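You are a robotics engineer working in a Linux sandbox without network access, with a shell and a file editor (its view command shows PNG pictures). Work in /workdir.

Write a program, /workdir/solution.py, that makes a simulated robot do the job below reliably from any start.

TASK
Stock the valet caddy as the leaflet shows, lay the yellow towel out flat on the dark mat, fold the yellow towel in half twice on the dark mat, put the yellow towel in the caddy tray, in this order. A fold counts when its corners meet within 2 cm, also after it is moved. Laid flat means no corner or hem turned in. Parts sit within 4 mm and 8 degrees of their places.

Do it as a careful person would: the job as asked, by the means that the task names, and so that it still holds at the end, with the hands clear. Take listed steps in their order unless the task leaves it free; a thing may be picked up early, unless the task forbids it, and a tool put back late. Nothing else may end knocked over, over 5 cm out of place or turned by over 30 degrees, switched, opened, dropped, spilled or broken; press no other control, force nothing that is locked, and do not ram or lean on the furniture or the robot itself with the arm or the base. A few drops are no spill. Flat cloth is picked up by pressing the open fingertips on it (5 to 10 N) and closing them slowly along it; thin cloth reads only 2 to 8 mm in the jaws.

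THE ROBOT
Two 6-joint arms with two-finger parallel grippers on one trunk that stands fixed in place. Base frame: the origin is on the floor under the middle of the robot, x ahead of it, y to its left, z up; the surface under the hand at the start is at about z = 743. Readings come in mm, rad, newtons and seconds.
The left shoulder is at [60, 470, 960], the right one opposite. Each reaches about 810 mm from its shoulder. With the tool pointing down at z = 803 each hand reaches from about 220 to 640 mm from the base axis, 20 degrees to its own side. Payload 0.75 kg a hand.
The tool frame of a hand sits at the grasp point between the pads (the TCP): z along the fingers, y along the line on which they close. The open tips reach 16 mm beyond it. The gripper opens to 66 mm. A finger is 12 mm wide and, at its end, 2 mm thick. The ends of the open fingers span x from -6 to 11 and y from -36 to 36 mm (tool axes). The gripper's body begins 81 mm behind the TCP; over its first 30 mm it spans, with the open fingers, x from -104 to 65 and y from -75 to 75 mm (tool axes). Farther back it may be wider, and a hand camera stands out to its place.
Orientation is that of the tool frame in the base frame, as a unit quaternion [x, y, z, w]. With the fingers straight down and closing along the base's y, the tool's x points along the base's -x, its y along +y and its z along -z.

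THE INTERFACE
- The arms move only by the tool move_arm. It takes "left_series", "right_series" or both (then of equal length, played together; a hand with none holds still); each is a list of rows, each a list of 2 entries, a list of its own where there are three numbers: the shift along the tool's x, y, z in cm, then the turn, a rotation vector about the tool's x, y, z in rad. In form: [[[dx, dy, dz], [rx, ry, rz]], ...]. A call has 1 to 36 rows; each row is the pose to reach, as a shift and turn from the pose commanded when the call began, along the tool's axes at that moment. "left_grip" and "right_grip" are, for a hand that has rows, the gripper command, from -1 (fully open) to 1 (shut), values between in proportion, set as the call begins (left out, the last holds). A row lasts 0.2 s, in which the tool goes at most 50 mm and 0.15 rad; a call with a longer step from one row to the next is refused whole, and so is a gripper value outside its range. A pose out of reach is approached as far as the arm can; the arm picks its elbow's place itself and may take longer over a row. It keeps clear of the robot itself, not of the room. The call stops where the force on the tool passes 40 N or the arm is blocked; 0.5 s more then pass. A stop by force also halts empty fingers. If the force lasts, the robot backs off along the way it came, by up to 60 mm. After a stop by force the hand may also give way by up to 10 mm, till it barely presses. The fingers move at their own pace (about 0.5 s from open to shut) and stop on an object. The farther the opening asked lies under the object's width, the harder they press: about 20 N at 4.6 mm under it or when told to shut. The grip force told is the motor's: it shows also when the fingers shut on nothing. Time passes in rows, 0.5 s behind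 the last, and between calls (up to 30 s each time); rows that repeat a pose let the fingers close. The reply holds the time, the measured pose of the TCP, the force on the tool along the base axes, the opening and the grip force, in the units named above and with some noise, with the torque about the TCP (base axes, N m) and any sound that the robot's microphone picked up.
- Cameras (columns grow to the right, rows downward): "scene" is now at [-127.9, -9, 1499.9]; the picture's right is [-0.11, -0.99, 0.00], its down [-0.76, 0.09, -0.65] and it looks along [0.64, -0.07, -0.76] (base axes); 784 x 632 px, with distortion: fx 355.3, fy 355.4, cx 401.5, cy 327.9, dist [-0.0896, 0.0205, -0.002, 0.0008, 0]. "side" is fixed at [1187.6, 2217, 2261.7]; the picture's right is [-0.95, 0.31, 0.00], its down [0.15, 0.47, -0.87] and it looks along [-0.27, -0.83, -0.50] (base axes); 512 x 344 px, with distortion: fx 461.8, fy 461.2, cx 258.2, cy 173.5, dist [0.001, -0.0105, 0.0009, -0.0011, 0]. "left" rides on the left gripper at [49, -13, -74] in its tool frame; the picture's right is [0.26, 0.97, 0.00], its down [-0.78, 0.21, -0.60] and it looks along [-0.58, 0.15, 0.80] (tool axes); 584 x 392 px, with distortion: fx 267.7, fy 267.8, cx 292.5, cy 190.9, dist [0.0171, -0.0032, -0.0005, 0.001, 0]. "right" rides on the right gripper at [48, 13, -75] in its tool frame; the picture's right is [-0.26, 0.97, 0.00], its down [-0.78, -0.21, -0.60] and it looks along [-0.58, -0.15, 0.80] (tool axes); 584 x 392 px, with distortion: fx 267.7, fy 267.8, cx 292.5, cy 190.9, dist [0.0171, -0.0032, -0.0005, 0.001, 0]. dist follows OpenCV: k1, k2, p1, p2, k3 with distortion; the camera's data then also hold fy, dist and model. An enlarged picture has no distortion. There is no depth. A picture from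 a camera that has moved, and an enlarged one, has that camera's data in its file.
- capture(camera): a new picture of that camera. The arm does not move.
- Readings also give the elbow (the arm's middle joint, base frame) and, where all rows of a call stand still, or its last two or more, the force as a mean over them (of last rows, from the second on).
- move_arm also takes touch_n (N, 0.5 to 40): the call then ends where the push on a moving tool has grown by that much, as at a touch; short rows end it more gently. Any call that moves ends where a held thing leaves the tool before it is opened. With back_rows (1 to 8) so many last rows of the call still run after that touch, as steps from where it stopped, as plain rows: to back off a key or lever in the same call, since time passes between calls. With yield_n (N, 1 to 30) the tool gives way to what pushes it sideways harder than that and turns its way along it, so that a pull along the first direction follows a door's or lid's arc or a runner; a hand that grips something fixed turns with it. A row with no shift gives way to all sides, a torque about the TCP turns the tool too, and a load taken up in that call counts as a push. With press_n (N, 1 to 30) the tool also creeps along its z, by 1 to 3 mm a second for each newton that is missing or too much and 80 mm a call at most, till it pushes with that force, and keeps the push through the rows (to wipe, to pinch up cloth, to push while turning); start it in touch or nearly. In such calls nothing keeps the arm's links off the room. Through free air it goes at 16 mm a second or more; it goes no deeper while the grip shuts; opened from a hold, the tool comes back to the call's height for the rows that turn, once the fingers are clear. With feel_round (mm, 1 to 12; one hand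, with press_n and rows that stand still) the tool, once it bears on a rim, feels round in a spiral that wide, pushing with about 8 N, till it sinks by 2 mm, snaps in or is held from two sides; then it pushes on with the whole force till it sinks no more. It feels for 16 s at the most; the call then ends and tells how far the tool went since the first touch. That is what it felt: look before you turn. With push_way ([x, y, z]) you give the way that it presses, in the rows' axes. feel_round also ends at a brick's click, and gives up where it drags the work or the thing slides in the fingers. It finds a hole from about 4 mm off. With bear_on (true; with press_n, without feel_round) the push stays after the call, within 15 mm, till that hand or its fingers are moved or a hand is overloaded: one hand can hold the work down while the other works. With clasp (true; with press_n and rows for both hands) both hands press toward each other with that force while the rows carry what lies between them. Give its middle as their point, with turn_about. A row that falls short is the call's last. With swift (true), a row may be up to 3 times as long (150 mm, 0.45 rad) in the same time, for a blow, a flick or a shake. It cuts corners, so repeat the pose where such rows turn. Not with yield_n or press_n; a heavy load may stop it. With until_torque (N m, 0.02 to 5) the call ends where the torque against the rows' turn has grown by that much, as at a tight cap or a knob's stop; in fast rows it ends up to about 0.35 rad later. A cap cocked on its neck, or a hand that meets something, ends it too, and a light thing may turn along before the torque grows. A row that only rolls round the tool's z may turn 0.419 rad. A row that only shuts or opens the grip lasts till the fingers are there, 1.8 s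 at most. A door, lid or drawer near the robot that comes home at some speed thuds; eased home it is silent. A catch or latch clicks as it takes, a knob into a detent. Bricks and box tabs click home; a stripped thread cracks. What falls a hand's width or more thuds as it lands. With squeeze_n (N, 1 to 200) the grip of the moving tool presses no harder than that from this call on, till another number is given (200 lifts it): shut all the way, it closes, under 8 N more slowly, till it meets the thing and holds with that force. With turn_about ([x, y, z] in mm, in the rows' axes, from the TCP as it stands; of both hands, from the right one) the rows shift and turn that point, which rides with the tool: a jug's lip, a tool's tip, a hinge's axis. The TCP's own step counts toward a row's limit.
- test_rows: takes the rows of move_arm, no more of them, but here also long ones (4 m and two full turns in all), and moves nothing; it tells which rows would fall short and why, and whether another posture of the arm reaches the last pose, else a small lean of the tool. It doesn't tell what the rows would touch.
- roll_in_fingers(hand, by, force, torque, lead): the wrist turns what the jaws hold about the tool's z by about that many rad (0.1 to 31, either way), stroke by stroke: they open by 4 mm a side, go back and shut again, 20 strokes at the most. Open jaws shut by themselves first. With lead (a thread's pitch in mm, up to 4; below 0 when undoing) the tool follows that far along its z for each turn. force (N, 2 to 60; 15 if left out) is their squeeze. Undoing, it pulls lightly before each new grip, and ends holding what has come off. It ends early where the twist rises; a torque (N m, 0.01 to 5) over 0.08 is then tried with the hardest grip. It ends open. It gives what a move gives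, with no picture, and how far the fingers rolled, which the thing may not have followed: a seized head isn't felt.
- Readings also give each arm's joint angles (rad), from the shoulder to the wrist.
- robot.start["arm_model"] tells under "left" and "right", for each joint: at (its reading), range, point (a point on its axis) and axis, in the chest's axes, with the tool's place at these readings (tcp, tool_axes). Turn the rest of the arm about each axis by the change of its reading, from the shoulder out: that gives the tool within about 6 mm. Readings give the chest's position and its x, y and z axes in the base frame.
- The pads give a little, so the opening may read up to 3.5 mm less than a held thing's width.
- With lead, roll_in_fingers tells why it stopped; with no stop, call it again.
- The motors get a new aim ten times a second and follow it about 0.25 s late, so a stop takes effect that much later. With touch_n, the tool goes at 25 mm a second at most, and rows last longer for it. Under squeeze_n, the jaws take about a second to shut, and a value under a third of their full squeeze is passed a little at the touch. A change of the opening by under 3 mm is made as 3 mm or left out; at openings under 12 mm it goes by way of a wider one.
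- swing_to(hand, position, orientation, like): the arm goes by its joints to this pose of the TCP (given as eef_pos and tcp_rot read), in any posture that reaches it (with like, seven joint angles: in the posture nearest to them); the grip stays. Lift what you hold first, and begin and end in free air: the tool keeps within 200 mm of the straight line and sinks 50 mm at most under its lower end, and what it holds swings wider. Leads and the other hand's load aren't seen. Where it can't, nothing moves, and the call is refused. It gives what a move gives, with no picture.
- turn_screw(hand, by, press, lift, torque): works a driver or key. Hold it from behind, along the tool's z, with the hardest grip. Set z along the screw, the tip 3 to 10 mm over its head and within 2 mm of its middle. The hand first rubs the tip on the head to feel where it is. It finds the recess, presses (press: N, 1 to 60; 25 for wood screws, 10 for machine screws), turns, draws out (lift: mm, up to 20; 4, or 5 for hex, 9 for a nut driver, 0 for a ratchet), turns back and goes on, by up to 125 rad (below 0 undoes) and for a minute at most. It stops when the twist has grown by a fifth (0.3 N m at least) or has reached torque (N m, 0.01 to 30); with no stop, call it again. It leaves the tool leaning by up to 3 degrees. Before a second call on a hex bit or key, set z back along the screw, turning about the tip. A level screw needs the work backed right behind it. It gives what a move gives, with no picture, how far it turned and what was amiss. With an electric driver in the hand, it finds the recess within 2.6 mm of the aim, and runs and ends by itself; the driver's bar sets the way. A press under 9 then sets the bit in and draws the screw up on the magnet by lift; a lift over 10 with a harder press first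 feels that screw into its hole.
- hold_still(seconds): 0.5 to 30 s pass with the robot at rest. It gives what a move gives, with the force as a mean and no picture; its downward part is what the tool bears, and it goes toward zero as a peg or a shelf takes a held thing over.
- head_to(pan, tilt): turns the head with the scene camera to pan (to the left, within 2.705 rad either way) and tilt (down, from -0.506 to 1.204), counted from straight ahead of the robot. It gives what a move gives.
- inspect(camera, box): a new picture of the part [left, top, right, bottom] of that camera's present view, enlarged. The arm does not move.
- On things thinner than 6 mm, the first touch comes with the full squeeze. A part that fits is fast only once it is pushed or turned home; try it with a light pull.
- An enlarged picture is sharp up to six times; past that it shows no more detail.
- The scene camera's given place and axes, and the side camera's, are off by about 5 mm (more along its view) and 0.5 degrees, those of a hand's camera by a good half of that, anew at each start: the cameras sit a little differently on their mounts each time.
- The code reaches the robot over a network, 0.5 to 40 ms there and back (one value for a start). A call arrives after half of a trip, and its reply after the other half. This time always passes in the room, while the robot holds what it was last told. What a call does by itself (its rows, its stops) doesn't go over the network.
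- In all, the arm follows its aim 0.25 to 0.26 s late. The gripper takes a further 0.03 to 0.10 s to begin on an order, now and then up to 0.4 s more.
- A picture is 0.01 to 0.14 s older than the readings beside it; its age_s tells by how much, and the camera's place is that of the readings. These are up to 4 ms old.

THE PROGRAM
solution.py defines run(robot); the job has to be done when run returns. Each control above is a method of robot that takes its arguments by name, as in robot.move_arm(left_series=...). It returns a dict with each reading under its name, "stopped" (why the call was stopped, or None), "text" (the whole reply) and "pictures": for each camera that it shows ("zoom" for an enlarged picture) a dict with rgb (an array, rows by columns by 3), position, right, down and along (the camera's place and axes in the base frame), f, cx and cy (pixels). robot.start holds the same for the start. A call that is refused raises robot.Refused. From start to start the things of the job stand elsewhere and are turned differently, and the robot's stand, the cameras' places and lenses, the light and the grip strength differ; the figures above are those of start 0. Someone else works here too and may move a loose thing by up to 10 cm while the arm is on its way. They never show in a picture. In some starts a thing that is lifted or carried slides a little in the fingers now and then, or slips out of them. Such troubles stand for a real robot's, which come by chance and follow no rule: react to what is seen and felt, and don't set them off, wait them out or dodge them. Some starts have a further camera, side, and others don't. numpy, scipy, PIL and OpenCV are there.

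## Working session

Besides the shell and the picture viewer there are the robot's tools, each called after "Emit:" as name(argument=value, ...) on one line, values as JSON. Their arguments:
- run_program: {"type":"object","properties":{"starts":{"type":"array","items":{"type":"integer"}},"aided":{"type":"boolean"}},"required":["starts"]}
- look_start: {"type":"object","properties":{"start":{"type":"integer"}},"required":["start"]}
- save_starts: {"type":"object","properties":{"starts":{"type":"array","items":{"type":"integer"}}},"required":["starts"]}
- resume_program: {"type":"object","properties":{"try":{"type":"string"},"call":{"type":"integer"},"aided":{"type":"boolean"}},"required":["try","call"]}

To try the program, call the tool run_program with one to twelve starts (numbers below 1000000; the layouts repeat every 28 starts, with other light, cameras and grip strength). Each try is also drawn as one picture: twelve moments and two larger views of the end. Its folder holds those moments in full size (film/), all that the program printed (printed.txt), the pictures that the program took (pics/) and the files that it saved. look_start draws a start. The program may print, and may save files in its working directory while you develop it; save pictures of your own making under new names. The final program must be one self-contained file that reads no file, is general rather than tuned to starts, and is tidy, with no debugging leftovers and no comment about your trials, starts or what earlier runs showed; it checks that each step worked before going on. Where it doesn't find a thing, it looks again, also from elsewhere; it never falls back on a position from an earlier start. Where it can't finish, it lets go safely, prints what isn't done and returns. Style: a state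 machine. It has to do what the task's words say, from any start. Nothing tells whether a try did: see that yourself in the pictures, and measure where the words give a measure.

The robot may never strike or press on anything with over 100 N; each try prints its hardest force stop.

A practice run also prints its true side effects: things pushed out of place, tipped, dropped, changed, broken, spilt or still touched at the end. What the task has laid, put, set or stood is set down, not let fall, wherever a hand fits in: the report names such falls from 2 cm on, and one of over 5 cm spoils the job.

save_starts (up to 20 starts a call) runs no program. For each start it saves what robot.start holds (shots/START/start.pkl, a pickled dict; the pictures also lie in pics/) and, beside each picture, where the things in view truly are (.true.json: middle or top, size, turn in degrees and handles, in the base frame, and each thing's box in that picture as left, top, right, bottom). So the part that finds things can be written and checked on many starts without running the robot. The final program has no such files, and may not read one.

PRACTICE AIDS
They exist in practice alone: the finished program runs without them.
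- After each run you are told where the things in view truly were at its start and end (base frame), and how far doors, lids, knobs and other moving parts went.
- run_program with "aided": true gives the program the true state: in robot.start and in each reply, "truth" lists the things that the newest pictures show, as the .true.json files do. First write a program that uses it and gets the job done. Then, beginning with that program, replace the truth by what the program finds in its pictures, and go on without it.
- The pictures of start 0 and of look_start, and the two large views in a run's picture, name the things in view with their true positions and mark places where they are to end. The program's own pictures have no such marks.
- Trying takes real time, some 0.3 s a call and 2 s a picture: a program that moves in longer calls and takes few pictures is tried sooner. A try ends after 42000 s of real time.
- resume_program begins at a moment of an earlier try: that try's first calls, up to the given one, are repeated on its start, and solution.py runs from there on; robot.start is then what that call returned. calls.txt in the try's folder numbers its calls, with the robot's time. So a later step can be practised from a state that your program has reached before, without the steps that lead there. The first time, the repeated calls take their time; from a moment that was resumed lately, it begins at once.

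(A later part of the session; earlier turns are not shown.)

```bash
cd /workdir; cat src/00_head.py src/40_kit.py src/80_stock.py
```

```text
"""Stocks the valet caddy, then spreads, folds and stows the yellow towel."""
import copy
import itertools
import math
import re
from collections import Counter
from contextlib import suppress
from dataclasses import dataclass, field, replace
from enum import IntEnum, auto

import cv2
import numpy as np
from scipy import ndimage
from scipy.optimize import least_squares, linear_sum_assignment
from scipy.spatial.transform import Rotation

# Lengths are in mm and angles in rad, in the robot's base frame unless noted.
UP = np.array([0.0, 0.0, 1.0])
MAT_Z = 743.0
BENCH_Z = 740.0
MAT_HALF = np.array([200.0, 210.0])
WORK_AREA = np.array([[-235.0, -480.0], [200.0, 548.0]])    # the bench, from the mat's middle
DECK_X, DECK_Z = 170.0, 835.0       # front edge and top of the robot's own deck
TIP = 16.0                          # the fingertips reach this far beyond the TCP
FULL_OPENING = 66.0
TRAVEL_Z = 1010.0                   # a held bottle clears the standing ones


class Trouble(Exception):
    """A step did not work out; the state machine decides what to do about it."""


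# ---------------------------------------------------------------- seeing the kit

@dataclass(frozen=True)
class Shape:
    """A turned part: its size, and the height above its foot at which it is gripped."""
    height: float
    radius: float
    top_radius: float
    shoulder: float
    cap: float
    grip: float


BOTTLE = Shape(height=120.0, radius=21.0, top_radius=12.3, shoulder=88.0, cap=16.0, grip=66.0)
STICK = Shape(height=85.0, radius=12.0, top_radius=12.0, shoulder=85.0, cap=0.0, grip=65.0)


@dataclass(frozen=True)
class Part:
    name: str
    shape: Shape
    colour: str


PARTS = [Part("glass cleaner bottle", BOTTLE, "blue"), Part("wax bottle", BOTTLE, "orange"),
         Part("wheel cleaner bottle", BOTTLE, "red"), Part("touch-up paint stick", STICK, "black"),
         Part("lacquer stick", STICK, "white"), Part("door seal stick", STICK, "green"),
         Part("lock oil stick", STICK, "purple")]
# Hue and its tolerance in degrees, and the least saturation.
HUES = {"red": (0, 11, 0.5), "orange": (22, 10, 0.55), "yellow": (47, 14, 0.36), "green": (127, 28, 0.25),
        "teal": (188, 14, 0.25), "blue": (220, 14, 0.5), "purple": (270, 22, 0.22)}

# The caddy in its own frame: a block with holes, and the tray toward -y.
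BLOCK_Z, HOLE_Z, TRAY_Z, RIM_Z = 780.0, 748.0, 744.0, 766.0
BLOCK = np.array([[-102.0, 42.0], [102.0, 42.0], [102.0, 161.0], [-102.0, 161.0]])
TRAY_MIDDLE, TRAY_HALF = np.array([0.0, -59.0]), 96.0
HOLES = {BOTTLE: np.array([[x, 126.5] for x in (-68.0, 0.0, 68.0)]),
         STICK: np.array([[x, 67.5] for x in (-76.5, -25.5, 25.5, 76.5)])}
HOLE_PLAY = 2.0


def ramp(value, low, high):
    return np.clip((value - low) / (high - low), 0, 1)


def likeness(rgb, colour):
    """How much each pixel looks like a colour, from 0 to 1."""
    hue, saturation, value = cv2.split(cv2.cvtColor(blurred(rgb, 0.8) / 255, cv2.COLOR_RGB2HSV))
    light = np.percentile(value, 85)
    if colour == "white":
        return ramp(saturation, 0.13, 0.07) * ramp(value, 0.85 * light, 1.12 * light)
    if colour == "black":
        around = cv2.morphologyEx(value, cv2.MORPH_CLOSE, np.ones((45, 45)))
        return ramp(value / (around + 0.02), 0.8, 0.55) * ramp(saturation * value, 0.1, 0.06)
    middle, tolerance, least = HUES[colour]
    return (ramp(np.abs((hue - middle + 180) % 360 - 180), 1.2 * tolerance, 0.8 * tolerance)
            * ramp(saturation, 0.85 * least, 1.15 * least) * ramp(value, 0.08, 0.16))


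def plan_grid(low, high, step):
    """Points on the bench, indexed by x and then by y."""
    return np.dstack(np.meshgrid(*(np.arange(a, b, step) for a, b in zip(low, high)), indexing="ij"))


def ring(radius, count=32):
    """A circle as short edge segments."""
    angles = np.linspace(0, 2 * math.pi, count, endpoint=False)
    return radius * heading(angles[:, None] + [0.0, 0.02])


def line(start, end, count=10):
    shares = np.linspace(0.05, 0.95, count)[:, None] + [0.0, 0.01]
    return start + shares[..., None] * (end - start)


def fit_edges(view, model, spans, colour=None):
    """The values, each within its span, at which the model's edge segments best meet edges
    in the picture, and the contrast along them there. With a colour, each segment has a third
    point, on the side where that colour is to be."""
    spans = np.array(spans, float)
    values = np.zeros(len(spans))
    steps = np.linspace(-1, 1, {2: 61, 3: 21, 4: 11}[len(spans)])
    trials = np.array(list(itertools.product(steps, repeat=len(spans))), np.float32)
    like = likeness(view.rgb, colour) if colour else None
    for share in (1.0, 0.25, 0.08):
        segments = model(values)
        seen = view.sees(segments[:, 0])
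        if seen.sum() < 12:
            return values, 0.0
        pixels = view.project(segments[seen])
        normals = across(unit(pixels[:, 1] - pixels[:, 0]))
        shifts = np.array([((view.project(model(values + change)[seen, 0]) - pixels[:, 0]) * normals).sum(1)
                           for change in np.diag(share * spans)], np.float32)
        reach = math.ceil(np.abs(shifts).sum(0).max()) + 8
        spots = pixels[:, :1] + np.arange(-reach, reach, 0.25)[:, None] * normals[:, None]

        def slope(image, width):
            return ndimage.gaussian_filter1d(pick(image, spots), 4 * width, axis=1, order=1) * 10 * width

        light = ndimage.gaussian_filter1d(pick(view.rgb, spots).mean(2), 16, axis=1)
        strength = np.sqrt(np.tanh(2 * length(slope(view.rgb, 1.0)) / (light + 25)) / 2)
        if colour:
            inward = np.sign(((pixels[:, 2] - pixels[:, 0]) * normals).sum(1))
            strength *= 1 + 0.8 * np.clip(1.5 * inward[:, None] * slope(like, 1.5), -1, 0.4)
        strength *= pick(view.free, spots) > 0.99
        stride = 4 * (steps[1] - steps[0]) * np.abs(shifts).mean(1).max()
        strength = ndimage.maximum_filter1d(strength, 1 + 2 * int(stride / 2), axis=1)
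        scores = strength[np.arange(len(pixels)), np.rint((trials @ shifts + reach) * 4).astype(int)]
        best = (scores.mean(1) - 0.01 * ((values / spans + share * trials) ** 2).sum(1)).argmax()
        values = values + share * spans * trials[best]
    return values, float(scores[best].mean() ** 2)


def part_edges(shape, foot, axis, eye):
    """The edges by which a part with this foot and axis shows to an eye, each with a point on
    the side of the body's colour, or its own start where that is neither side."""
    side = unit(np.cross(axis, eye - foot))
    plane = np.array([side, np.cross(axis, side)])      # its second axis points away from the eye
    rim, sole = ring(shape.top_radius) @ plane, ring(shape.radius - 0.3)[19:30] @ plane
    far, near = foot + shape.height * axis + rim[:17], foot + (shape.height - shape.cap) * axis + rim[19:30]
    edges = [(far, far[:, :1] - (shape.cap == 0) * 0.5 * rim[:17, :1]),
             (near, near[:, :1] - (shape.cap > 0) * 5 * axis),
             (foot + axis + sole, foot + 9 * axis + sole[:, :1])]
    tangent = math.asin(min(shape.radius / max((foot - eye) @ plane[1], 1.0), 0.9))
    for angle in (-tangent, math.pi + tangent):
        outward = shape.radius * heading(angle) @ plane
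        flank = line(foot + outward + 0.1 * shape.shoulder * axis, foot + outward + shape.shoulder * axis, 14)
        edges.append((flank, flank[:, :1] - 0.5 * outward))
    return np.concatenate([np.concatenate(pair, 1) for pair in edges])


def roundness(view, grid, z, radius):
    """How well a level circle about each point of a grid shows as an edge, from 0 to 1."""
    step = round(grid[1, 0, 0] - grid[0, 0, 0])
    points = at(plan_grid(grid[0, 0], grid[-1, -1] + 0.5, 1.0), z)
    slope = np.gradient(blurred(np.log(view.sample(blurred(view.rgb.mean(2), 0.7), points) + 12), 0.8))
    strength = np.tanh(np.hypot(*slope) / 0.04) * view.sees(points)
    offsets = plan_grid([-16, -16], [17, 17], 1.0)
    band = np.exp(-((length(offsets) - radius) / 1.2) ** 2)
    slope_angle, band_angle = np.arctan2(*slope), np.arctan2(offsets[..., 0], offsets[..., 1])
    match = sum(cv2.filter2D(strength * wave(2 * slope_angle), -1, band * wave(2 * band_angle) / band.sum())
                for wave in (np.cos, np.sin))
    return ndimage.maximum_filter(match, step)[::step, ::step]


def find_parts(views, parts, low, high, level=BENCH_Z):
    """Where the parts stand within a rectangle, and how sure each is (0 to 1)."""
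    step = 3.0
    grid = plan_grid(np.subtract(low, 40), np.add(high, 40), step)
    totals, weights = ({part: np.zeros(grid.shape[:2]) for part in parts} for _ in range(2))

    def mean_over(image, radius, inner=None):
        offsets = length(plan_grid([-36, -36], [37, 37], step))
        kernel = ((offsets <= radius) & (offsets >= (inner or 0))).astype(np.float32)
        return cv2.filter2D(image, -1, kernel / kernel.sum())

    for view in views:
        for part in parts:
            shape = part.shape
            body = likeness(view.rgb, part.colour) * view.free
            top = likeness(view.rgb, "white") * view.free if shape is BOTTLE else body
            high_up, lower = (at(grid, level + z) for z in (shape.height, 0.85 * shape.shoulder))
            face, rim = view.sample(top, high_up), shape.top_radius
            score = mean_over(face, rim - 3) - 1.1 * mean_over(face, rim + 9, rim + 3)
            if shape is BOTTLE:
                score = np.minimum(score + 0.3, 2 * mean_over(view.sample(body, lower), shape.radius - 2))
            elif part.colour == "black":
                column = [view.sample(body, at(grid, level + z)) for z in (12, 52, 68)]
                flank = sum(mean_over(face, rim - 4) - 0.8 * mean_over(face, rim + 12, rim + 4)
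                            for face in column) / len(column)
                score = ramp(flank, 0.0, 0.3) * 1.8 * (roundness(view, grid, level + shape.height, rim) - 0.3)
            elif part.colour == "white":
                capped = sum(likeness(view.rgb, other.colour) for other in PARTS if other.shape is BOTTLE)
                score = score - 3 * mean_over(view.sample(capped, high_up), rim + 7)
            weight = mean_over(view.sample(view.free, high_up), rim + 6) > 0.97
            weight = weight * ramp(-unit(high_up - view.origin)[..., 2], 0.45, 0.75)
            totals[part] += weight * np.maximum(score, 0)
            weights[part] += weight
    found = {}
    for part in parts:
        scores = totals[part] / (weights[part] + 0.3) * np.all((grid >= low) & (grid <= high), -1)
        best = np.unravel_index(scores.argmax(), scores.shape)
        found[part] = grid[best], float(scores[best])
    return found


def find_lying(views, part, low, high):
    """The frame, from its foot toward its cap, of a bottle that lies on its side within a rectangle;
    None if it does not show."""
    shape, grid = part.shape, plan_grid(low, high, 2.0)
    points = at(grid, MAT_Z + shape.radius)
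    weights = [view.sees(points) * ramp(-unit(points - view.origin)[..., 2], 0.6, 0.85) for view in views]
    body, white = (sum(weight * view.sample(likeness(view.rgb, colour), points) for view, weight in zip(views, weights))
                   / (sum(weights) + 0.1) for colour in (part.colour, "white"))
    densest = grid.reshape(-1, 2)[blurred(body, 8.0).argmax()]
    spots = np.vstack([densest, grid[(body > 0.5) & (length(grid - densest) < 100)]])
    middle, size, degrees = cv2.minAreaRect(spots.astype(np.float32))
    trace('lying', middle, size, degrees)  # dev
    if length(np.sort(size) - [2 * shape.radius + 3, shape.shoulder + shape.radius]) > 13:
        return None
    yaws = math.radians(degrees + 90 * np.argmax(size)) + np.array([0, math.pi])
    frames = [Frame(middle - (shape.shoulder / 2 + 2) * heading(yaw), yaw) for yaw in yaws]
    return max(frames, key=lambda frame: white[length(frame.local(grid) - [shape.height - shape.cap / 2, 0]) < shape.cap].sum())


def measure_standing(view, part, foot):
    """The foot of an upright part, refined on its edges; None if they do not show."""
    shift, contrast = fit_edges(
        view, lambda shift: part_edges(part.shape, foot + at(shift, 0.0), UP, view.origin), [10, 10], part.colour)
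    return foot + at(shift, 0.0) if contrast > 0.22 else None


def without(view, shape, foot, axis=UP):
    """A copy of a view in which a part counts as hiding what is behind it."""
    side = unit(np.cross(axis, [1.0, 0.0, 0.0]))
    circle = ring(1.0)[:, 0] @ [side, np.cross(axis, side)]
    sections = ((0.0, shape.radius), (shape.shoulder, shape.radius), (shape.height, shape.top_radius))
    return view.behind([np.vstack([foot + z * axis + (radius + 2) * circle for z, radius in sections])])


def find_caddy(views, low, high):
    """The caddy's frame within a rectangle of the bench, and how sure it is (0 to 1)."""
    step = 4.0
    grid = plan_grid(np.subtract(low, 200), np.add(high, 200), step)
    points = at(grid, BLOCK_Z)
    votes, counts = np.zeros(grid.shape[:2]), np.zeros(grid.shape[:2])
    for view in views:
        value = view.rgb.max(2)
        teal = likeness(view.rgb, "teal")
        if teal.sum() > 300:
            teal = teal * (value > 0.62 * np.percentile(value[teal > 0.5], 70))
        seen = view.sees(points) & (unit(points - view.origin)[..., 2] < -0.5)
        votes += seen * (2 * view.sample(teal, points) - 1)
        counts += seen
    evidence = (votes / np.maximum(counts, 1)).astype(np.float32)
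    around, best = plan_grid([-208, -208], [209, 209], step), (0.0, None)
    for yaw in np.arange(-math.pi, math.pi, 0.06):
        local = Frame(np.zeros(2), yaw).local(around)
        beyond = (np.abs(local) - BLOCK[2]).max(-1)
        pattern = np.where(beyond < 0, np.where(local[..., 1] > BLOCK[0, 1], 1.0, 0.25), -1.0 * (beyond < 20))
        for shape, holes in HOLES.items():
            pattern[length(local[..., None, :] - holes).min(-1) < shape.radius] = -2.0
        scores = cv2.filter2D(evidence, -1, (pattern / np.abs(pattern).sum()).astype(np.float32))
        if scores.max() > best[0]:
            best = float(scores.max()), Frame(grid[np.unravel_index(scores.argmax(), scores.shape)], yaw)
    return best[1], best[0]


def measure_caddy(view, caddy, filled=()):
    """The caddy's frame, refined on the block's outline and its empty holes; None if they do
    not show."""
    edges = [line(BLOCK[i - 1], BLOCK[i], 24) for i in range(4)]
    for shape, holes in HOLES.items():
        edges += [hole + ring(shape.radius + HOLE_PLAY) for hole in holes
                  if not any(length(hole - other) < 1 for other in filled)]
    edges = np.concatenate(edges)

    def moved(values):
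        block = Frame(caddy.world(BLOCK.mean(0)) + values[:2], caddy.yaw + values[2])
        return Frame(block.world(-BLOCK.mean(0)), block.yaw)

    values, contrast = fit_edges(view, lambda values: at(moved(values).world(edges), BLOCK_Z), [8, 8, 0.06])
    trace('caddy contrast', contrast)  # dev
< truncated lines 297-302 >
...rgb, 0.7)
    value, chroma = colour.max(2), np.ptp(colour, axis=2)
    paper = (chroma < 0.16 * value) & (value > 0.7 * np.percentile(value[view.free], 90))
    found = []
    for contour in cv2.findContours(paper.astype(np.uint8), cv2.RETR_LIST, cv2.CHAIN_APPROX_NONE)[0]:
        area, hull = cv2.contourArea(contour), cv2.convexHull(contour)
        if area < 0.003 * view.lens[0, 0] ** 2 or len(hull) < 4:
            continue
        corners = cv2.approxPolyN(hull.astype(np.float32), 4).reshape(-1, 2)
        inside = cv2.fillConvexPoly(np.zeros(paper.shape, np.uint8), hull, 1) > 0
        red, green, blue = np.median(colour[inside], 0)
        filling = area / (cv2.contourArea(corners) + 1)
        if (len(corners) == 4 and filling > 0.88 and view.free[inside].all()
                and min(green, blue) > 1.2 * red and paper[inside].mean() < 0.3):
            found.append((filling, corners))
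    return [corners for _, corners in sorted(found, key=lambda pair: -pair[0])]


def read_drawing(view, corners):
    """Each part's hole as a drawing of the caddy from above shows it; None if it does not."""
    if cv2.contourArea(corners, oriented=True) > 0:
        corners = corners[::-1]
    outline = np.float32([[-102, -161], [102, -161], [102, 161], [-102, 161]])
    patch = plan_grid([-1, -1], [1.01, 1.01], 0.1).reshape(-1, 2)
    patch = patch[length(patch) <= 1]
    maps = {part: likeness(view.rgb, part.colour) for part in PARTS}
    maps[PARTS[4]] = ramp(view.rgb.min(2) / np.percentile(view.rgb.min(2), 90), 0.45, 0.65)
    for turn in range(4):
        warp = cv2.getPerspectiveTransform(outline, np.roll(corners, turn, 0).astype(np.float32))
        layout, clear = {}, True
        for shape, holes in HOLES.items():
            parts = [part for part in PARTS if part.shape is shape]
            spots = cv2.perspectiveTransform(holes[:, None] + (shape.radius + 8) * patch, warp)
            shares = np.array([pick(maps[part], spots).mean(1) * (part.colour != "black") for part in parts])
            trace('shares', turn, shares)  # dev
            for row, column in zip(*linear_sum_assignment(-shares)):
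                layout[parts[row]] = holes[column]
                rivals = np.delete(shares[row], column).max()
                clear &= parts[row].colour == "black" or shares[row, column] > 0.03 + 2 * rivals
        if clear:
            return layout
    return None


# ---------------------------------------------------------------- the job

class State(IntEnum):
    CALIBRATE = auto()
    READ_LEAFLET = auto()
    FIND_CADDY = auto()
    FIND_PARTS = auto()
    NEXT_PART = auto()
    STAND_UP = auto()
    HAND_OVER = auto()
    SEAT_PART = auto()
    CHECK_STOCK = auto()
    FIND_TOWEL = auto()
    DRAW_OUT = auto()
    DOUBLE = auto()
    TAKE_SECOND = auto()
    OPEN_OUT = auto()
    STROKE = auto()
    STRETCH = auto()
    SPREAD = auto()
    TURN_BACK = auto()
    FOLD_ONCE = auto()
    MATCH_ONCE = auto()
    FOLD_AGAIN = auto()
    SMOOTH = auto()
    CHECK_FOLDS = auto()
    STOW = auto()
    MATCH_AGAIN = auto()
    CHECK_TRAY = auto()
    DONE = auto()


class Stocking:
    """The states that find the bench's things and stock the caddy."""

    def __init__(self, robot):
        self.rig = Rig(robot)
        self.first_views = [View(picture) for name, picture in robot.start["pictures"].items() if name != "side"]
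        self.failures = Counter()
        self.mat = self.caddy = self.layout = self.part = None
        self.feet = {}          # where the parts stand that are not yet in the caddy
        self.seated = []
        self.lying = None       # how a bottle lies that has fallen over

    def standing(self, but=None):
        loose = [(part.shape, foot) for part, foot in self.feet.items() if part is not but]
        return loose + [(part.shape, self.seat_of(part)) for part in self.seated]

    def seat_of(self, part):
        return at(self.caddy.world(self.layout[part]), HOLE_Z)

    def level_at(self, xy):
        return MAT_Z if np.all(np.abs(self.mat.local(xy)) < MAT_HALF) else BENCH_Z

    def looks(self, arm, targets, distance, turn=0):
        """Views down on some points; each further turn takes them from another side."""
        views = []
        for target in targets:
            places = arm.viewpoints(target, distance, HOVER_Z + 40)
            if places:
                self.rig.travel(arm, places[turn % len(places)], height=HOVER_Z + 40,
                                opening=FULL_OPENING, pause=2)
                views.append(self.rig.look(arm))
        return views

    def calibrate(self):
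        rig, turn = self.rig, self.failures[State.CALIBRATE]
        mat = self.mat or rough_mat(self.first_views)
        middle = mat.origin if mat else rig.left.shoulder[:2] * [1, 0] + [400.0, 0.0]
        for arm in rig.arms:
            rig.rest(arm)
        shots = [shot for arm in rig.arms for shot in survey(rig, arm, middle, 1 - 0.06 * turn)]
        self.mat = rough_mat([view for _, view in shots])
        if self.mat is None:
            raise Trouble("the mat is not to be seen")
        self.mat, misfit = calibrate(rig, self.mat, shots)
        trace('cal', self.mat.origin, self.mat.yaw * 1000, misfit)  # dev
        keep('cal', dict(mat=self.mat, L=(rig.left.offsets, rig.left.mount), R=(rig.right.offsets, rig.right.mount)))  # dev
        if misfit > 0.6:
            raise Trouble("the pictures of the mat do not agree")
        for arm in rig.arms:
            balance_white(arm, self.mat, [view for own, view in shots if own is arm])
        return State.READ_LEAFLET

    def read_leaflet(self):
        rig, arm, turn = self.rig, self.rig.right, self.failures[State.READ_LEAFLET]
        for sideways in (-200, -80, -320, 40, 160):
            target = at(self.mat.world([MAT_HALF[0] + 90, sideways - 30 * turn]), 850.0 - 20 * turn)
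            place = arm.aimed(target, 400, 0.0, np.array([0.7 - 0.1 * turn, 0.0]))
            if not arm.reaches(place):
                continue
            rig.go({arm: place}, opening=FULL_OPENING, pause=2)
            view = rig.look(arm)
            keep('leaf', view)  # dev
            for corners in caddy_drawings(view)[:3]:
                close = rig.enlarge(arm, view, view.origin + 400 * view.sight(corners) @ view.axes.T, 8)
                keep('leafz', close)  # dev
                for outline in caddy_drawings(close)[:2]:
                    self.layout = read_drawing(close, outline)
                    if self.layout:
                        trace('leaflet', sideways, [self.layout[part][0] for part in PARTS])  # dev
                        return State.FIND_CADDY
        raise Trouble("the leaflet could not be read")

    def refined_caddy(self, view, caddy):
        for part in self.seated:
            view = without(view, part.shape, at(caddy.world(self.layout[part]), HOLE_Z))
        return measure_caddy(view, caddy, [self.layout[part] for part in self.seated])

    def locate_caddy(self, turn=0):
        arm, views = self.rig.right, []
        around = self.caddy.origin if self.caddy else self.mat.world([0.0, -2 * MAT_HALF[1]])
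        for shift in ([0, 0], [0, -150], [120, 0], [-100, 0], [0, 150]):
            views += self.looks(arm, [at(around + shift, BLOCK_Z)], 420, turn)
            caddy, sure = find_caddy(views, around - 250, around + 250)
            trace('caddy', sure, caddy and caddy.origin)  # dev
            if sure > 0.45:
                for view in self.looks(arm, [at(caddy.world(BLOCK.mean(0)), BLOCK_Z)], 330, turn):
                    views.append(view)
                    caddy = find_caddy([view], caddy.origin - 30, caddy.origin + 30)[0] or caddy
                    caddy = self.refined_caddy(view, caddy)
                    if caddy:
                        self.caddy = caddy
                        return view
        raise Trouble("the caddy is not to be seen")

    def find_caddy(self):
        self.locate_caddy(self.failures[State.FIND_CADDY])
        self.rig.rest(self.rig.right)
        return State.FIND_PARTS

    def find_parts(self):
        rig, turn = self.rig, sum(self.failures.values())
        wanted = [part for part in PARTS if part not in self.seated]
        low, high = self.mat.origin + WORK_AREA
        holes = [at(self.seat_of(part)[:2] + part.shape.radius * heading(np.arange(7)), BLOCK_Z) for part in wanted]
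        views = []
        for arm, rows, least in ((rig.left, (480, 330), 0.45), (rig.left, (180, 40), 0.4),
                                 (rig.right, (-100, -350), 0.3)):
            rig.rest(rig.other(arm))
            spots = [[-130, rows[1]], [-130, rows[0]], [20, rows[0]], [20, rows[1]]]
            views += [view.behind(holes) for view in self.looks(arm, at(self.mat.world(spots), 800.0), 360, turn)]
            found = find_parts(views, wanted, low, high)
            keep('items', views)  # dev
            trace('parts', *[(part.colour, xy, sure) for part, (xy, sure) in found.items()])  # dev
            self.feet = {part: at(xy, self.level_at(xy)) for part, (xy, sure) in found.items() if sure > least}
            if len(self.feet) == len(wanted) and turn == 0:
                return State.NEXT_PART
        for part in wanted:
            self.lying = find_lying(views, part, low, high) if part.shape is BOTTLE and found[part][1] < 0.7 else None
            if self.lying:
                self.part = part
                self.feet.pop(part, None)
                return State.STAND_UP
        if len(self.feet) < len(wanted):
            raise Trouble("not all parts are to be seen")
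        return State.NEXT_PART

    def stand_up(self):
        """Stands a bottle that has fallen over on the mat."""
        rig, part, standing, spot = self.rig, self.part, self.standing(), self.handover_spot(self.part)
        foot, way = at(self.lying.origin, self.level_at(self.lying.origin) + BOTTLE.radius), heading(self.lying.yaw)
        arm, place = next(lying_grips(rig, part, foot, way, spot, standing), (None, None))
        if place is None:
            raise Trouble(f"the {part.name} lies out of reach")
        rig.rest(rig.other(arm))
        raise_lying(rig, arm, part, place, foot, way)
        yaw = best_grip(rig, arm, [arm.load], spot, standing)[1].yaw
        rig.go({arm: arm.within_reach(Place(at(spot, TRAVEL_Z), yaw))})
        self.feet[part] = set_down(rig, arm, spot, standing)
        return State.NEXT_PART

    def next_part(self):
        if not self.feet:
            return State.CHECK_STOCK
        middle = self.handover_spot()
        self.part = min(self.feet, key=lambda part: (part.shape is STICK, self.layout[part][0] != 0,
                                                     length(self.feet[part] - middle)))
        near = length(self.feet[self.part][:2] - self.rig.right.shoulder[:2]) < 570
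        return State.SEAT_PART if near else State.HAND_OVER

    def handover_spot(self, part=None):
        """A free spot on the mat, as near to both shoulders as may be."""
        spots = self.mat.world(plan_grid(30 - MAT_HALF, MAT_HALF - 29, 10.0).reshape(-1, 2))
        cost = np.max([length(spots - arm.shoulder[:2]) for arm in self.rig.arms], 0)
        cost += 2 * np.maximum(DECK_X + 125 - spots[:, 0], 0)
        for _, foot in self.standing(but=part) if part else []:
            cost += 3 * np.maximum(90 - length(spots - foot[:2]), 0)
        return at(spots[cost.argmin()], MAT_Z)

    def hand_over(self):
        rig, part = self.rig, self.part
        standing = self.standing(but=part)
        rig.rest(rig.right)
        pick_up(rig, rig.left, part, self.feet[part], grips(part), standing)
        self.feet[part] = set_down(rig, rig.left, self.handover_spot(part), standing)
        return State.SEAT_PART

    def seat_part(self):
        rig, arm, part = self.rig, self.rig.right, self.part
        rig.rest(rig.left)
        standing = self.standing(but=part)
        load = best_grip(rig, arm, grips(part), self.seat_of(part), standing)[0]
        pick_up(rig, arm, part, self.feet[part], [load], standing)
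        yaw = best_grip(rig, arm, [arm.load], self.seat_of(part), standing)[1].yaw
        peek = 7 * heading(yaw)     # so that the hole shows beside the held part
        carry(rig, arm, at(self.seat_of(part)[:2] + peek, BLOCK_Z + 30), yaw, standing)
        for attempt in range(3):
            view = check_load(rig, arm, play=3.0 if attempt else 1.2)
            view = without(view, part.shape, arm.place.world(arm.load.foot))
            caddy = self.refined_caddy(view, self.caddy)
            if caddy is None:
                raise Trouble("the caddy is not where it was")
            trace('  caddy moved', caddy.origin - self.caddy.origin, (caddy.yaw - self.caddy.yaw) * 1000)  # dev
            self.caddy = caddy
            nudge = 1.5 * (attempt > 0) * heading(2.4 * (attempt + 2 * self.failures[State.SEAT_PART]))
            if sink_into(rig, arm, self.seat_of(part)[:2] + nudge, yaw):
                release(rig, arm)
                report(part)  # dev
                del self.feet[part]
                self.seated.append(part)
                return State.NEXT_PART if self.in_its_hole(rig.look(arm), part) else State.CHECK_STOCK
            rig.go({arm: [arm.load.place(at(self.seat_of(part)[:2] + shift, BLOCK_Z + 25), yaw)
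                          for shift in (0.0, peek)]}, speed=50, pause=2)
        raise Trouble(f"the {part.name} does not go into its hole")

    def in_its_hole(self, view, part):
        seat = self.seat_of(part)
        sure = find_parts([view], [part], seat[:2] - 6, seat[:2] + 6, HOLE_Z)[part][1]
        trace('  seated', part.colour, sure)  # dev
        return sure > 0.35

    def check_stock(self):
        """Looks at the caddy, and again from other sides at each part that does not show in its hole."""
        arm = self.rig.right
        view = self.locate_caddy(self.failures[State.CHECK_STOCK])
        keep('stock', view, caddy=self.caddy)  # dev
        missing = []
        for part in self.seated:
            top = self.seat_of(part) + part.shape.height * UP
            closer = (other for turn in range(4) for other in self.looks(arm, [top], 240, turn))
            if not any(self.in_its_hole(seen, part) for seen in itertools.chain([view], closer)):
                missing.append(part)
        self.rig.rest(arm)
        self.seated = [part for part in self.seated if part not in missing]
        if missing:
            raise Trouble(f"the {missing[0].name} does not stand in its hole")
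        return State.FIND_TOWEL if len(self.seated) == len(PARTS) else State.FIND_PARTS

    def let_go(self):
        """Stands a held part on the mat and raises both hands."""
        for arm in self.rig.arms:
            arm.load = arm.load and felt_load(arm)
            if arm.load:
                self.feet[self.part] = set_down(self.rig, arm, self.handover_spot(self.part),
                                                self.standing(but=self.part))
```

```bash
cd /workdir; ls runs/151_start552/dbg runs/151_start547/dbg | head -80; cut -c1-220 runs/151_start552/log.txt | head -50; echo ------; cut -c1-220 runs/151_start547/log.txt | head -120
```

```text
runs/151_start547/dbg:
001_cal.pkl
002_leaf.pkl
003_leafz.pkl
004_items.pkl
005_hover.pkl
006_held.pkl
007_held.pkl
008_held.pkl
009_hover.pkl
010_held.pkl
011_held.pkl
012_held.pkl
013_hover.pkl
014_held.pkl
015_held.pkl
016_held.pkl
017_hover.pkl
018_held.pkl
019_held.pkl
020_held.pkl
021_hover.pkl
022_held.pkl
023_held.pkl
024_held.pkl
025_hover.pkl
026_held.pkl
027_held.pkl
028_held.pkl
029_hover.pkl
030_items.pkl
031_items.pkl
032_items.pkl
033_hover.pkl
034_items.pkl
035_items.pkl
036_items.pkl
037_hover.pkl
038_held.pkl
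039_held.pkl
040_held.pkl
041_hover.pkl
042_held.pkl
043_held.pkl
044_held.pkl
045_hover.pkl
046_held.pkl
047_held.pkl
048_held.pkl
049_hover.pkl
050_held.pkl
051_held.pkl
052_held.pkl
053_hover.pkl
054_held.pkl
055_held.pkl
056_held.pkl
057_hover.pkl
058_held.pkl
059_held.pkl
060_held.pkl
061_hover.pkl
062_items.pkl
063_items.pkl
064_items.pkl
065_hover.pkl
066_items.pkl
067_items.pkl
068_items.pkl
069_hover.pkl
070_items.pkl
071_items.pkl
072_items.pkl
073_hover.pkl
074_items.pkl
075_items.pkl
076_items.pkl
077_hover.pkl
078_items.pkl
079_items.pkl
[0 0s 0r] == CALIBRATE
[36 62s 58r] cal [494.4,-107.9] 3.20 0.21
[36 62s 58r] gains left [nan,nan,nan]
[36 62s 58r] gains right [1.0,1.05,1.07]
[36 62s 58r] == READ_LEAFLET
[39 68s 63r] shares 0 [[0.34,0.0,0.0],[0.0,0.33,0.0],[0.0,0.01,0.34]]
[39 68s 63r] shares 0 [[0.0,0.0,0.0,0.0],[0.04,0.32,0.0,0.0],[0.0,0.0,0.41,0.0],[0.0,0.0,0.0,0.39]]
[39 68s 63r] leaflet -200 [-68.00,0.00,68.00,-76.50,-25.50,25.50,76.50]
[39 68s 63r] == FIND_CADDY
[41 72s 67r] caddy 0.75 [449.7,-457.9]
[43 75s 70r] caddy contrast 0.44
[44 79s 72r] == FIND_PARTS
[44 79s 72r] SAVED job
[52 87s 87r] parts [blue,[219.4,-627.9],nan] [orange,[219.4,-627.9],nan] [red,[219.4,-627.9],nan] [black,[219.4,-627.9],0.00] [white,[219.4,-627.9],nan] [green,[219.4,-627.9],0.00] [purple,[219.4,-627.9],0.00]
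[60 96s 97r] parts [blue,[219.4,-627.9],nan] [orange,[219.4,-627.9],nan] [red,[219.4,-627.9],nan] [black,[219.4,-627.9],0.00] [white,[219.4,-627.9],nan] [green,[219.4,-627.9],0.00] [purple,[219.4,-627.9],0.00]
[69 112s 118r] parts [blue,[219.4,-627.9],nan] [orange,[219.4,-627.9],nan] [red,[219.4,-627.9],nan] [black,[315.4,-285.9],0.06] [white,[219.4,-627.9],nan] [green,[528.4,-327.9],0.02] [purple,[600.4,-408.9],0.00]
[69 112s 118r] TROUBLE not all parts are to be seen
[69 112s 118r] == FIND_PARTS
[69 112s 118r] SAVED job
[78 129s 132r] parts [blue,[219.4,-627.9],nan] [orange,[219.4,-627.9],nan] [red,[219.4,-627.9],nan] [black,[219.4,-627.9],0.00] [white,[219.4,-627.9],nan] [green,[219.4,-627.9],0.00] [purple,[219.4,-627.9],0.00]
[86 138s 142r] parts [blue,[219.4,-627.9],nan] [orange,[219.4,-627.9],nan] [red,[219.4,-627.9],nan] [black,[219.4,-627.9],0.00] [white,[219.4,-627.9],nan] [green,[219.4,-627.9],0.00] [purple,[219.4,-627.9],0.00]
[95 155s 161r] parts [blue,[219.4,-627.9],nan] [orange,[219.4,-627.9],nan] [red,[219.4,-627.9],nan] [black,[324.4,-303.9],0.04] [white,[219.4,-627.9],nan] [green,[561.4,-336.9],0.01] [purple,[600.4,-408.9],0.00]
[95 155s 161r] TROUBLE not all parts are to be seen
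[95 155s 161r] == FIND_PARTS
[95 155s 161r] SAVED job
[104 180s 179r] parts [blue,[219.4,-627.9],nan] [orange,[219.4,-627.9],nan] [red,[219.4,-627.9],nan] [black,[219.4,-627.9],0.00] [white,[219.4,-627.9],nan] [green,[219.4,-627.9],0.00] [purple,[219.4,-627.9],0.00]
[113 201s 198r] parts [blue,[219.4,-627.9],nan] [orange,[219.4,-627.9],nan] [red,[219.4,-627.9],nan] [black,[219.4,-627.9],0.00] [white,[219.4,-627.9],nan] [green,[219.4,-627.9],0.00] [purple,[219.4,-627.9],0.00]
[122 226s 220r] parts [blue,[219.4,-627.9],nan] [orange,[219.4,-627.9],nan] [red,[219.4,-627.9],nan] [black,[315.4,-285.9],0.07] [white,[219.4,-627.9],nan] [green,[528.4,-333.9],0.01] [purple,[600.4,-408.9],0.00]
[122 226s 220r] TROUBLE not all parts are to be seen
[122 226s 220r] == FIND_PARTS
[122 226s 220r] SAVED job
[131 249s 238r] parts [blue,[219.4,-627.9],nan] [orange,[219.4,-627.9],nan] [red,[219.4,-627.9],nan] [black,[219.4,-627.9],0.00] [white,[219.4,-627.9],nan] [green,[219.4,-627.9],0.00] [purple,[219.4,-627.9],0.00]
[140 270s 256r] parts [blue,[219.4,-627.9],nan] [orange,[219.4,-627.9],nan] [red,[219.4,-627.9],nan] [black,[219.4,-627.9],0.00] [white,[219.4,-627.9],nan] [green,[219.4,-627.9],0.00] [purple,[219.4,-627.9],0.00]
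[149 293s 277r] parts [blue,[219.4,-627.9],nan] [orange,[219.4,-627.9],nan] [red,[219.4,-627.9],nan] [black,[267.4,-93.9],0.15] [white,[219.4,-627.9],nan] [green,[594.4,-339.9],0.00] [purple,[600.4,-408.9],0.00]
[149 293s 277r] TROUBLE not all parts are to be seen
[149 293s 277r] == FIND_PARTS
[149 293s 277r] SAVED job
[158 314s 295r] parts [blue,[219.4,-627.9],nan] [orange,[219.4,-627.9],nan] [red,[219.4,-627.9],nan] [black,[219.4,-627.9],0.00] [white,[219.4,-627.9],nan] [green,[219.4,-627.9],0.00] [purple,[219.4,-627.9],0.00]
[166 334s 312r] parts [blue,[219.4,-627.9],nan] [orange,[219.4,-627.9],nan] [red,[219.4,-627.9],nan] [black,[219.4,-627.9],0.00] [white,[219.4,-627.9],nan] [green,[219.4,-627.9],0.00] [purple,[219.4,-627.9],0.00]
[175 358s 335r] parts [blue,[219.4,-627.9],nan] [orange,[219.4,-627.9],nan] [red,[219.4,-627.9],nan] [black,[360.4,116.1],0.08] [white,[219.4,-627.9],nan] [green,[390.4,299.1],0.08] [purple,[336.4,164.1],0.11]
[175 358s 335r] TROUBLE not all parts are to be seen
[175 358s 335r] == FIND_PARTS
[175 358s 335r] SAVED job
[184 387s 357r] parts [blue,[219.4,-627.9],nan] [orange,[219.4,-627.9],nan] [red,[219.4,-627.9],nan] [black,[219.4,-627.9],0.00] [white,[219.4,-627.9],nan] [green,[219.4,-627.9],0.00] [purple,[219.4,-627.9],0.00]
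[192 396s 368r] parts [blue,[219.4,-627.9],nan] [orange,[219.4,-627.9],nan] [red,[219.4,-627.9],nan] [black,[219.4,-627.9],0.00] [white,[219.4,-627.9],nan] [green,[219.4,-627.9],0.00] [purple,[219.4,-627.9],0.00]
[202 425s 393r] parts [blue,[219.4,-627.9],nan] [orange,[219.4,-627.9],nan] [red,[219.4,-627.9],nan] [black,[270.4,-378.9],0.17] [white,[219.4,-627.9],nan] [green,[564.4,-339.9],0.01] [purple,[333.4,128.1],0.16]
[202 425s 393r] TROUBLE not all parts are to be seen
[203 434s 398r] end
------
[0 0s 0r] == CALIBRATE
[36 63s 62r] cal [437.7,-59.9] 1.97 0.14
[36 63s 62r] gains left [1.04,1.01,1.0]
[36 63s 62r] gains right [1.04,1.01,1.0]
[36 63s 62r] == READ_LEAFLET
[39 69s 67r] shares 0 [[0.0,0.0,0.19],[0.0,0.0,0.0],[0.0,0.0,0.0]]
[39 69s 67r] shares 0 [[0.0,0.0,0.0,0.0],[0.0,0.0,0.01,0.0],[0.0,0.0,0.0,0.0],[0.0,0.0,0.0,0.0]]
[39 69s 67r] shares 1 [[0.36,0.0,0.0],[0.0,0.3,0.0],[0.0,0.03,0.34]]
[39 69s 67r] shares 1 [[0.0,0.0,0.0,0.0],[0.03,0.31,0.0,0.0],[0.0,0.0,0.39,0.0],[0.0,0.0,0.0,0.37]]
[39 69s 67r] leaflet -200 [-68.00,0.00,68.00,-76.50,-25.50,25.50,76.50]
[39 69s 67r] == FIND_CADDY
[41 72s 71r] caddy 0.67 [440.6,-465.9]
[43 75s 74r] caddy contrast 0.44
[44 78s 76r] == FIND_PARTS
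[44 78s 76r] SAVED job
[52 85s 91r] parts [blue,[492.7,422.1],1.01] [orange,[261.7,209.1],0.99] [red,[321.7,284.1],0.56] [black,[381.7,419.1],0.86] [white,[255.7,182.1],0.66] [green,[252.7,395.1],0.73] [purple,[249.7,269.1],0.77]
[52 85s 91r] == NEXT_PART
[52 85s 91r] SAVED job
[52 85s 91r] == HAND_OVER
[52 85s 91r] SAVED job
[52 85s 92r]   grip gap 13.34 pitch 0.00 roll -0.65
[54 91s 97r] orange seen 0.85 [-3.0,0.0] [-2.55,-1.33,0.0]
[55 93s 98r]   settle [-0.55,0.96] -2.19 4.60
[56 97s 100r]   settle [2.02,-0.93] 2.06 2.55
[57 98s 101r]   settle [-2.2,2.35] 1.06 10.45
[59 101s 103r]   shut 40.20 [0.4,-0.3,67.7] [-11.2,5.1,-999.9]
[61 102s 105r]   held [0.2,1.59,-0.94,3.32] -6 0.30
[61 102s 106r]   grip gap 43.50 pitch 0.01 roll -0.00
[61 102s 106r]   carry at 848.00
[63 105s 109r]   held [-0.4,-0.8,0.34,1.99] 0 0.39
[66 109s 115r]   held [0.38,-0.04,0.21,-0.23] 0 0.59
[68 112s 118r]   set [-1.02,-0.01,0.46] [-1.8,2.4,2.2]
[72 117s 121r] == SEAT_PART
[72 117s 121r] SAVED job
[73 120s 124r]   grip gap 75.38 pitch 0.00 roll -0.00
[73 120s 124r]   grip gap 45.00 pitch 0.00 roll -0.00
[75 124s 127r] orange seen 0.89 [-3.0,-3.0] [-0.41,-0.7,0.0]
[76 126s 128r]   settle [0.25,0.92] 3.42 12.73
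[77 131s 132r]   settle [-0.39,0.3] -2.74 9.55
[78 132s 133r]   shut 40.20 [-0.6,0.3,63.2] [8.6,4.3,-1000.0]
[80 133s 135r]   held [-0.41,-1.13,0.16,1.4] 0 0.58
[80 133s 135r]   grip gap 75.49 pitch -0.01 roll -0.00
[80 133s 135r]   carry at 810.00
[82 135s 138r]   held [-0.04,-0.71,0.2,0.0] 0 0.57
[85 140s 143r]   held [0.16,-0.43,-0.01,0.06] 0 0.56
[85 140s 143r] caddy contrast 0.41
[85 140s 143r]   caddy moved [-0.85,-0.48] -2.94
[87 143s 146r]   settle [-1.18,0.16] -0.95 8.86
[88 145s 147r]   settle [-0.98,-0.34] -0.95 8.87
[89 146s 149r]   settle [1.07,-0.29] -2.76 8.60
[90 147s 150r]   settle [1.2,0.43] -3.17 7.13
[92 150s 153r]   enter False [0.1,-0.2,-9.0] [1.6,0.8,3.0]
[93 152s 155r]   sink False [-1.6,-0.3,-31.1] [-1.0,1.3,4.4]
[98 157s 160r] RESULT orange [-1.0,127.9] 808.00 0 [440.00,-464.00,760.00]
[99 157s 160r]   seated orange 0.84
[99 157s 160r] == NEXT_PART
[99 157s 160r] SAVED job
[99 157s 160r] == HAND_OVER
[99 157s 160r] SAVED job
[100 158s 162r]   grip gap 27.62 pitch 0.00 roll 0.13
[102 161s 164r] red seen 0.85 [0.0,3.0] [3.92,1.67,0.0]
[103 162s 165r]   settle [-0.97,0.71] 1.14 7.73
[104 166s 167r]   settle [-0.19,0.97] -0.36 1.50
[105 168s 169r]   shut 40.20 [1.1,0.8,65.5] [-4.5,1.8,-1000.0]
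[107 169s 171r]   held [-0.6,-0.3,-0.69,-0.46] 0 0.42
[107 169s 171r]   grip gap 43.88 pitch 0.00 roll -0.00
[107 169s 171r]   carry at 788.00
[109 171s 173r]   held [-0.28,0.09,0.25,-0.12] 0 0.44
[112 175s 178r]   held [0.66,2.2,-0.05,3.97] -6 0.58
[114 178s 181r]   set [0.31,-1.78,1.87] [-1.1,1.8,3.3]
[118 183s 184r] == SEAT_PART
[118 183s 184r] SAVED job
[119 186s 187r]   grip gap 27.00 pitch 0.00 roll -1.95
[119 186s 187r]   grip gap 45.00 pitch 0.00 roll -0.00
[121 190s 190r] red seen 0.90 [-3.0,-3.0] [-0.47,0.22,0.0]
[122 192s 191r]   settle [-0.56,-1.9] 4.01 9.97
[123 197s 194r]   settle [2.86,1.72] -4.94 10.12
[124 198s 196r]   settle [0.77,0.55] -6.74 17.29
[125 200s 197r]   shut 40.20 [-1.8,0.2,59.2] [16.5,-5.1,-999.9]
[127 201s 199r]   held [0.0,-1.3,0.02,1.99] 0 0.70
[127 201s 199r]   grip gap 21.57 pitch -0.02 roll -1.82
[127 201s 199r]   carry at 900.00
[129 204s 203r]   held [-0.16,-0.72,0.06,-1.22] 0 0.68
[132 212s 212r]   held [0.38,-0.25,-0.19,0.29] 0 0.72
[132 212s 212r] caddy contrast 0.41
[132 212s 212r]   caddy moved [0.57,1.55] 4.50
[134 216s 215r]   settle [0.32,0.06] 0.60 4.08
[135 217s 216r]   enter False [0.7,-0.3,-8.5] [1.4,0.5,2.1]
[136 219s 218r]   sink False [-1.0,0.4,-31.1] [1.5,-0.2,3.7]
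[141 224s 223r] RESULT red [67.7,128.7] 808.00 0 [440.00,-464.00,760.00]
[142 224s 224r]   seated red 0.85
[142 224s 224r] == NEXT_PART
[142 224s 224r] SAVED job
[142 224s 224r] == HAND_OVER
[142 224s 224r] SAVED job
[143 228s 226r]   grip gap 43.00 pitch 0.00 roll -0.00
[145 231s 228r] blue seen 0.77 [0.0,0.0] [1.58,0.01,0.0]
[146 232s 229r]   settle [-0.19,-0.7] 4.41 1.94
[147 237s 233r]   settle [2.36,1.81] -3.69 5.00
[148 238s 234r]   settle [-0.53,0.4] -5.19 7.88
[149 240s 235r]   shut 40.00 [0.2,0.5,60.8] [5.9,-5.2,-1000.0]
[151 241s 237r]   held [-0.2,-0.92,-0.11,-0.24] 0 0.43
[151 241s 237r]   grip gap 39.74 pitch -0.01 roll -0.00
[151 241s 237r]   carry at 773.00
[152 241s 238r]   held [-0.1,-0.68,-0.01,-0.05] 0 0.42
[155 246s 247r]   held [0.68,-0.29,-0.09,-0.64] 0 0.59
[157 249s 250r]   set [2.03,0.37,-0.49] [2.9,-3.1,11.9]
[161 254s 254r] == SEAT_PART
[161 254s 254r] SAVED job
[162 257s 257r]   grip gap 25.82 pitch 0.00 roll 0.78
[162 257s 257r]   grip gap 45.00 pitch 0.00 roll -0.00
[164 261s 260r] blue seen 0.79 [0.0,-3.0] [-0.7,-0.89,0.0]
[165 263s 261r]   settle [1.53,-0.76] -1.91 4.40
[166 268s 264r]   settle [0.65,1.97] 0.57 3.80
[167 269s 265r]   settle [0.26,-0.1] 0.37 5.09
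[168 270s 266r]   shut 40.00 [-0.0,0.4,66.4] [3.1,-6.2,-1000.0]
[170 272s 268r]   held [-0.2,-0.34,0.24,0.88] 0 0.56
[170 272s 268r]   grip gap 25.64 pitch -0.00 roll 0.78
[170 272s 269r]   carry at 900.00
[172 274s 273r]   held [-0.04,-0.09,-0.13,0.18] 0 0.52
```

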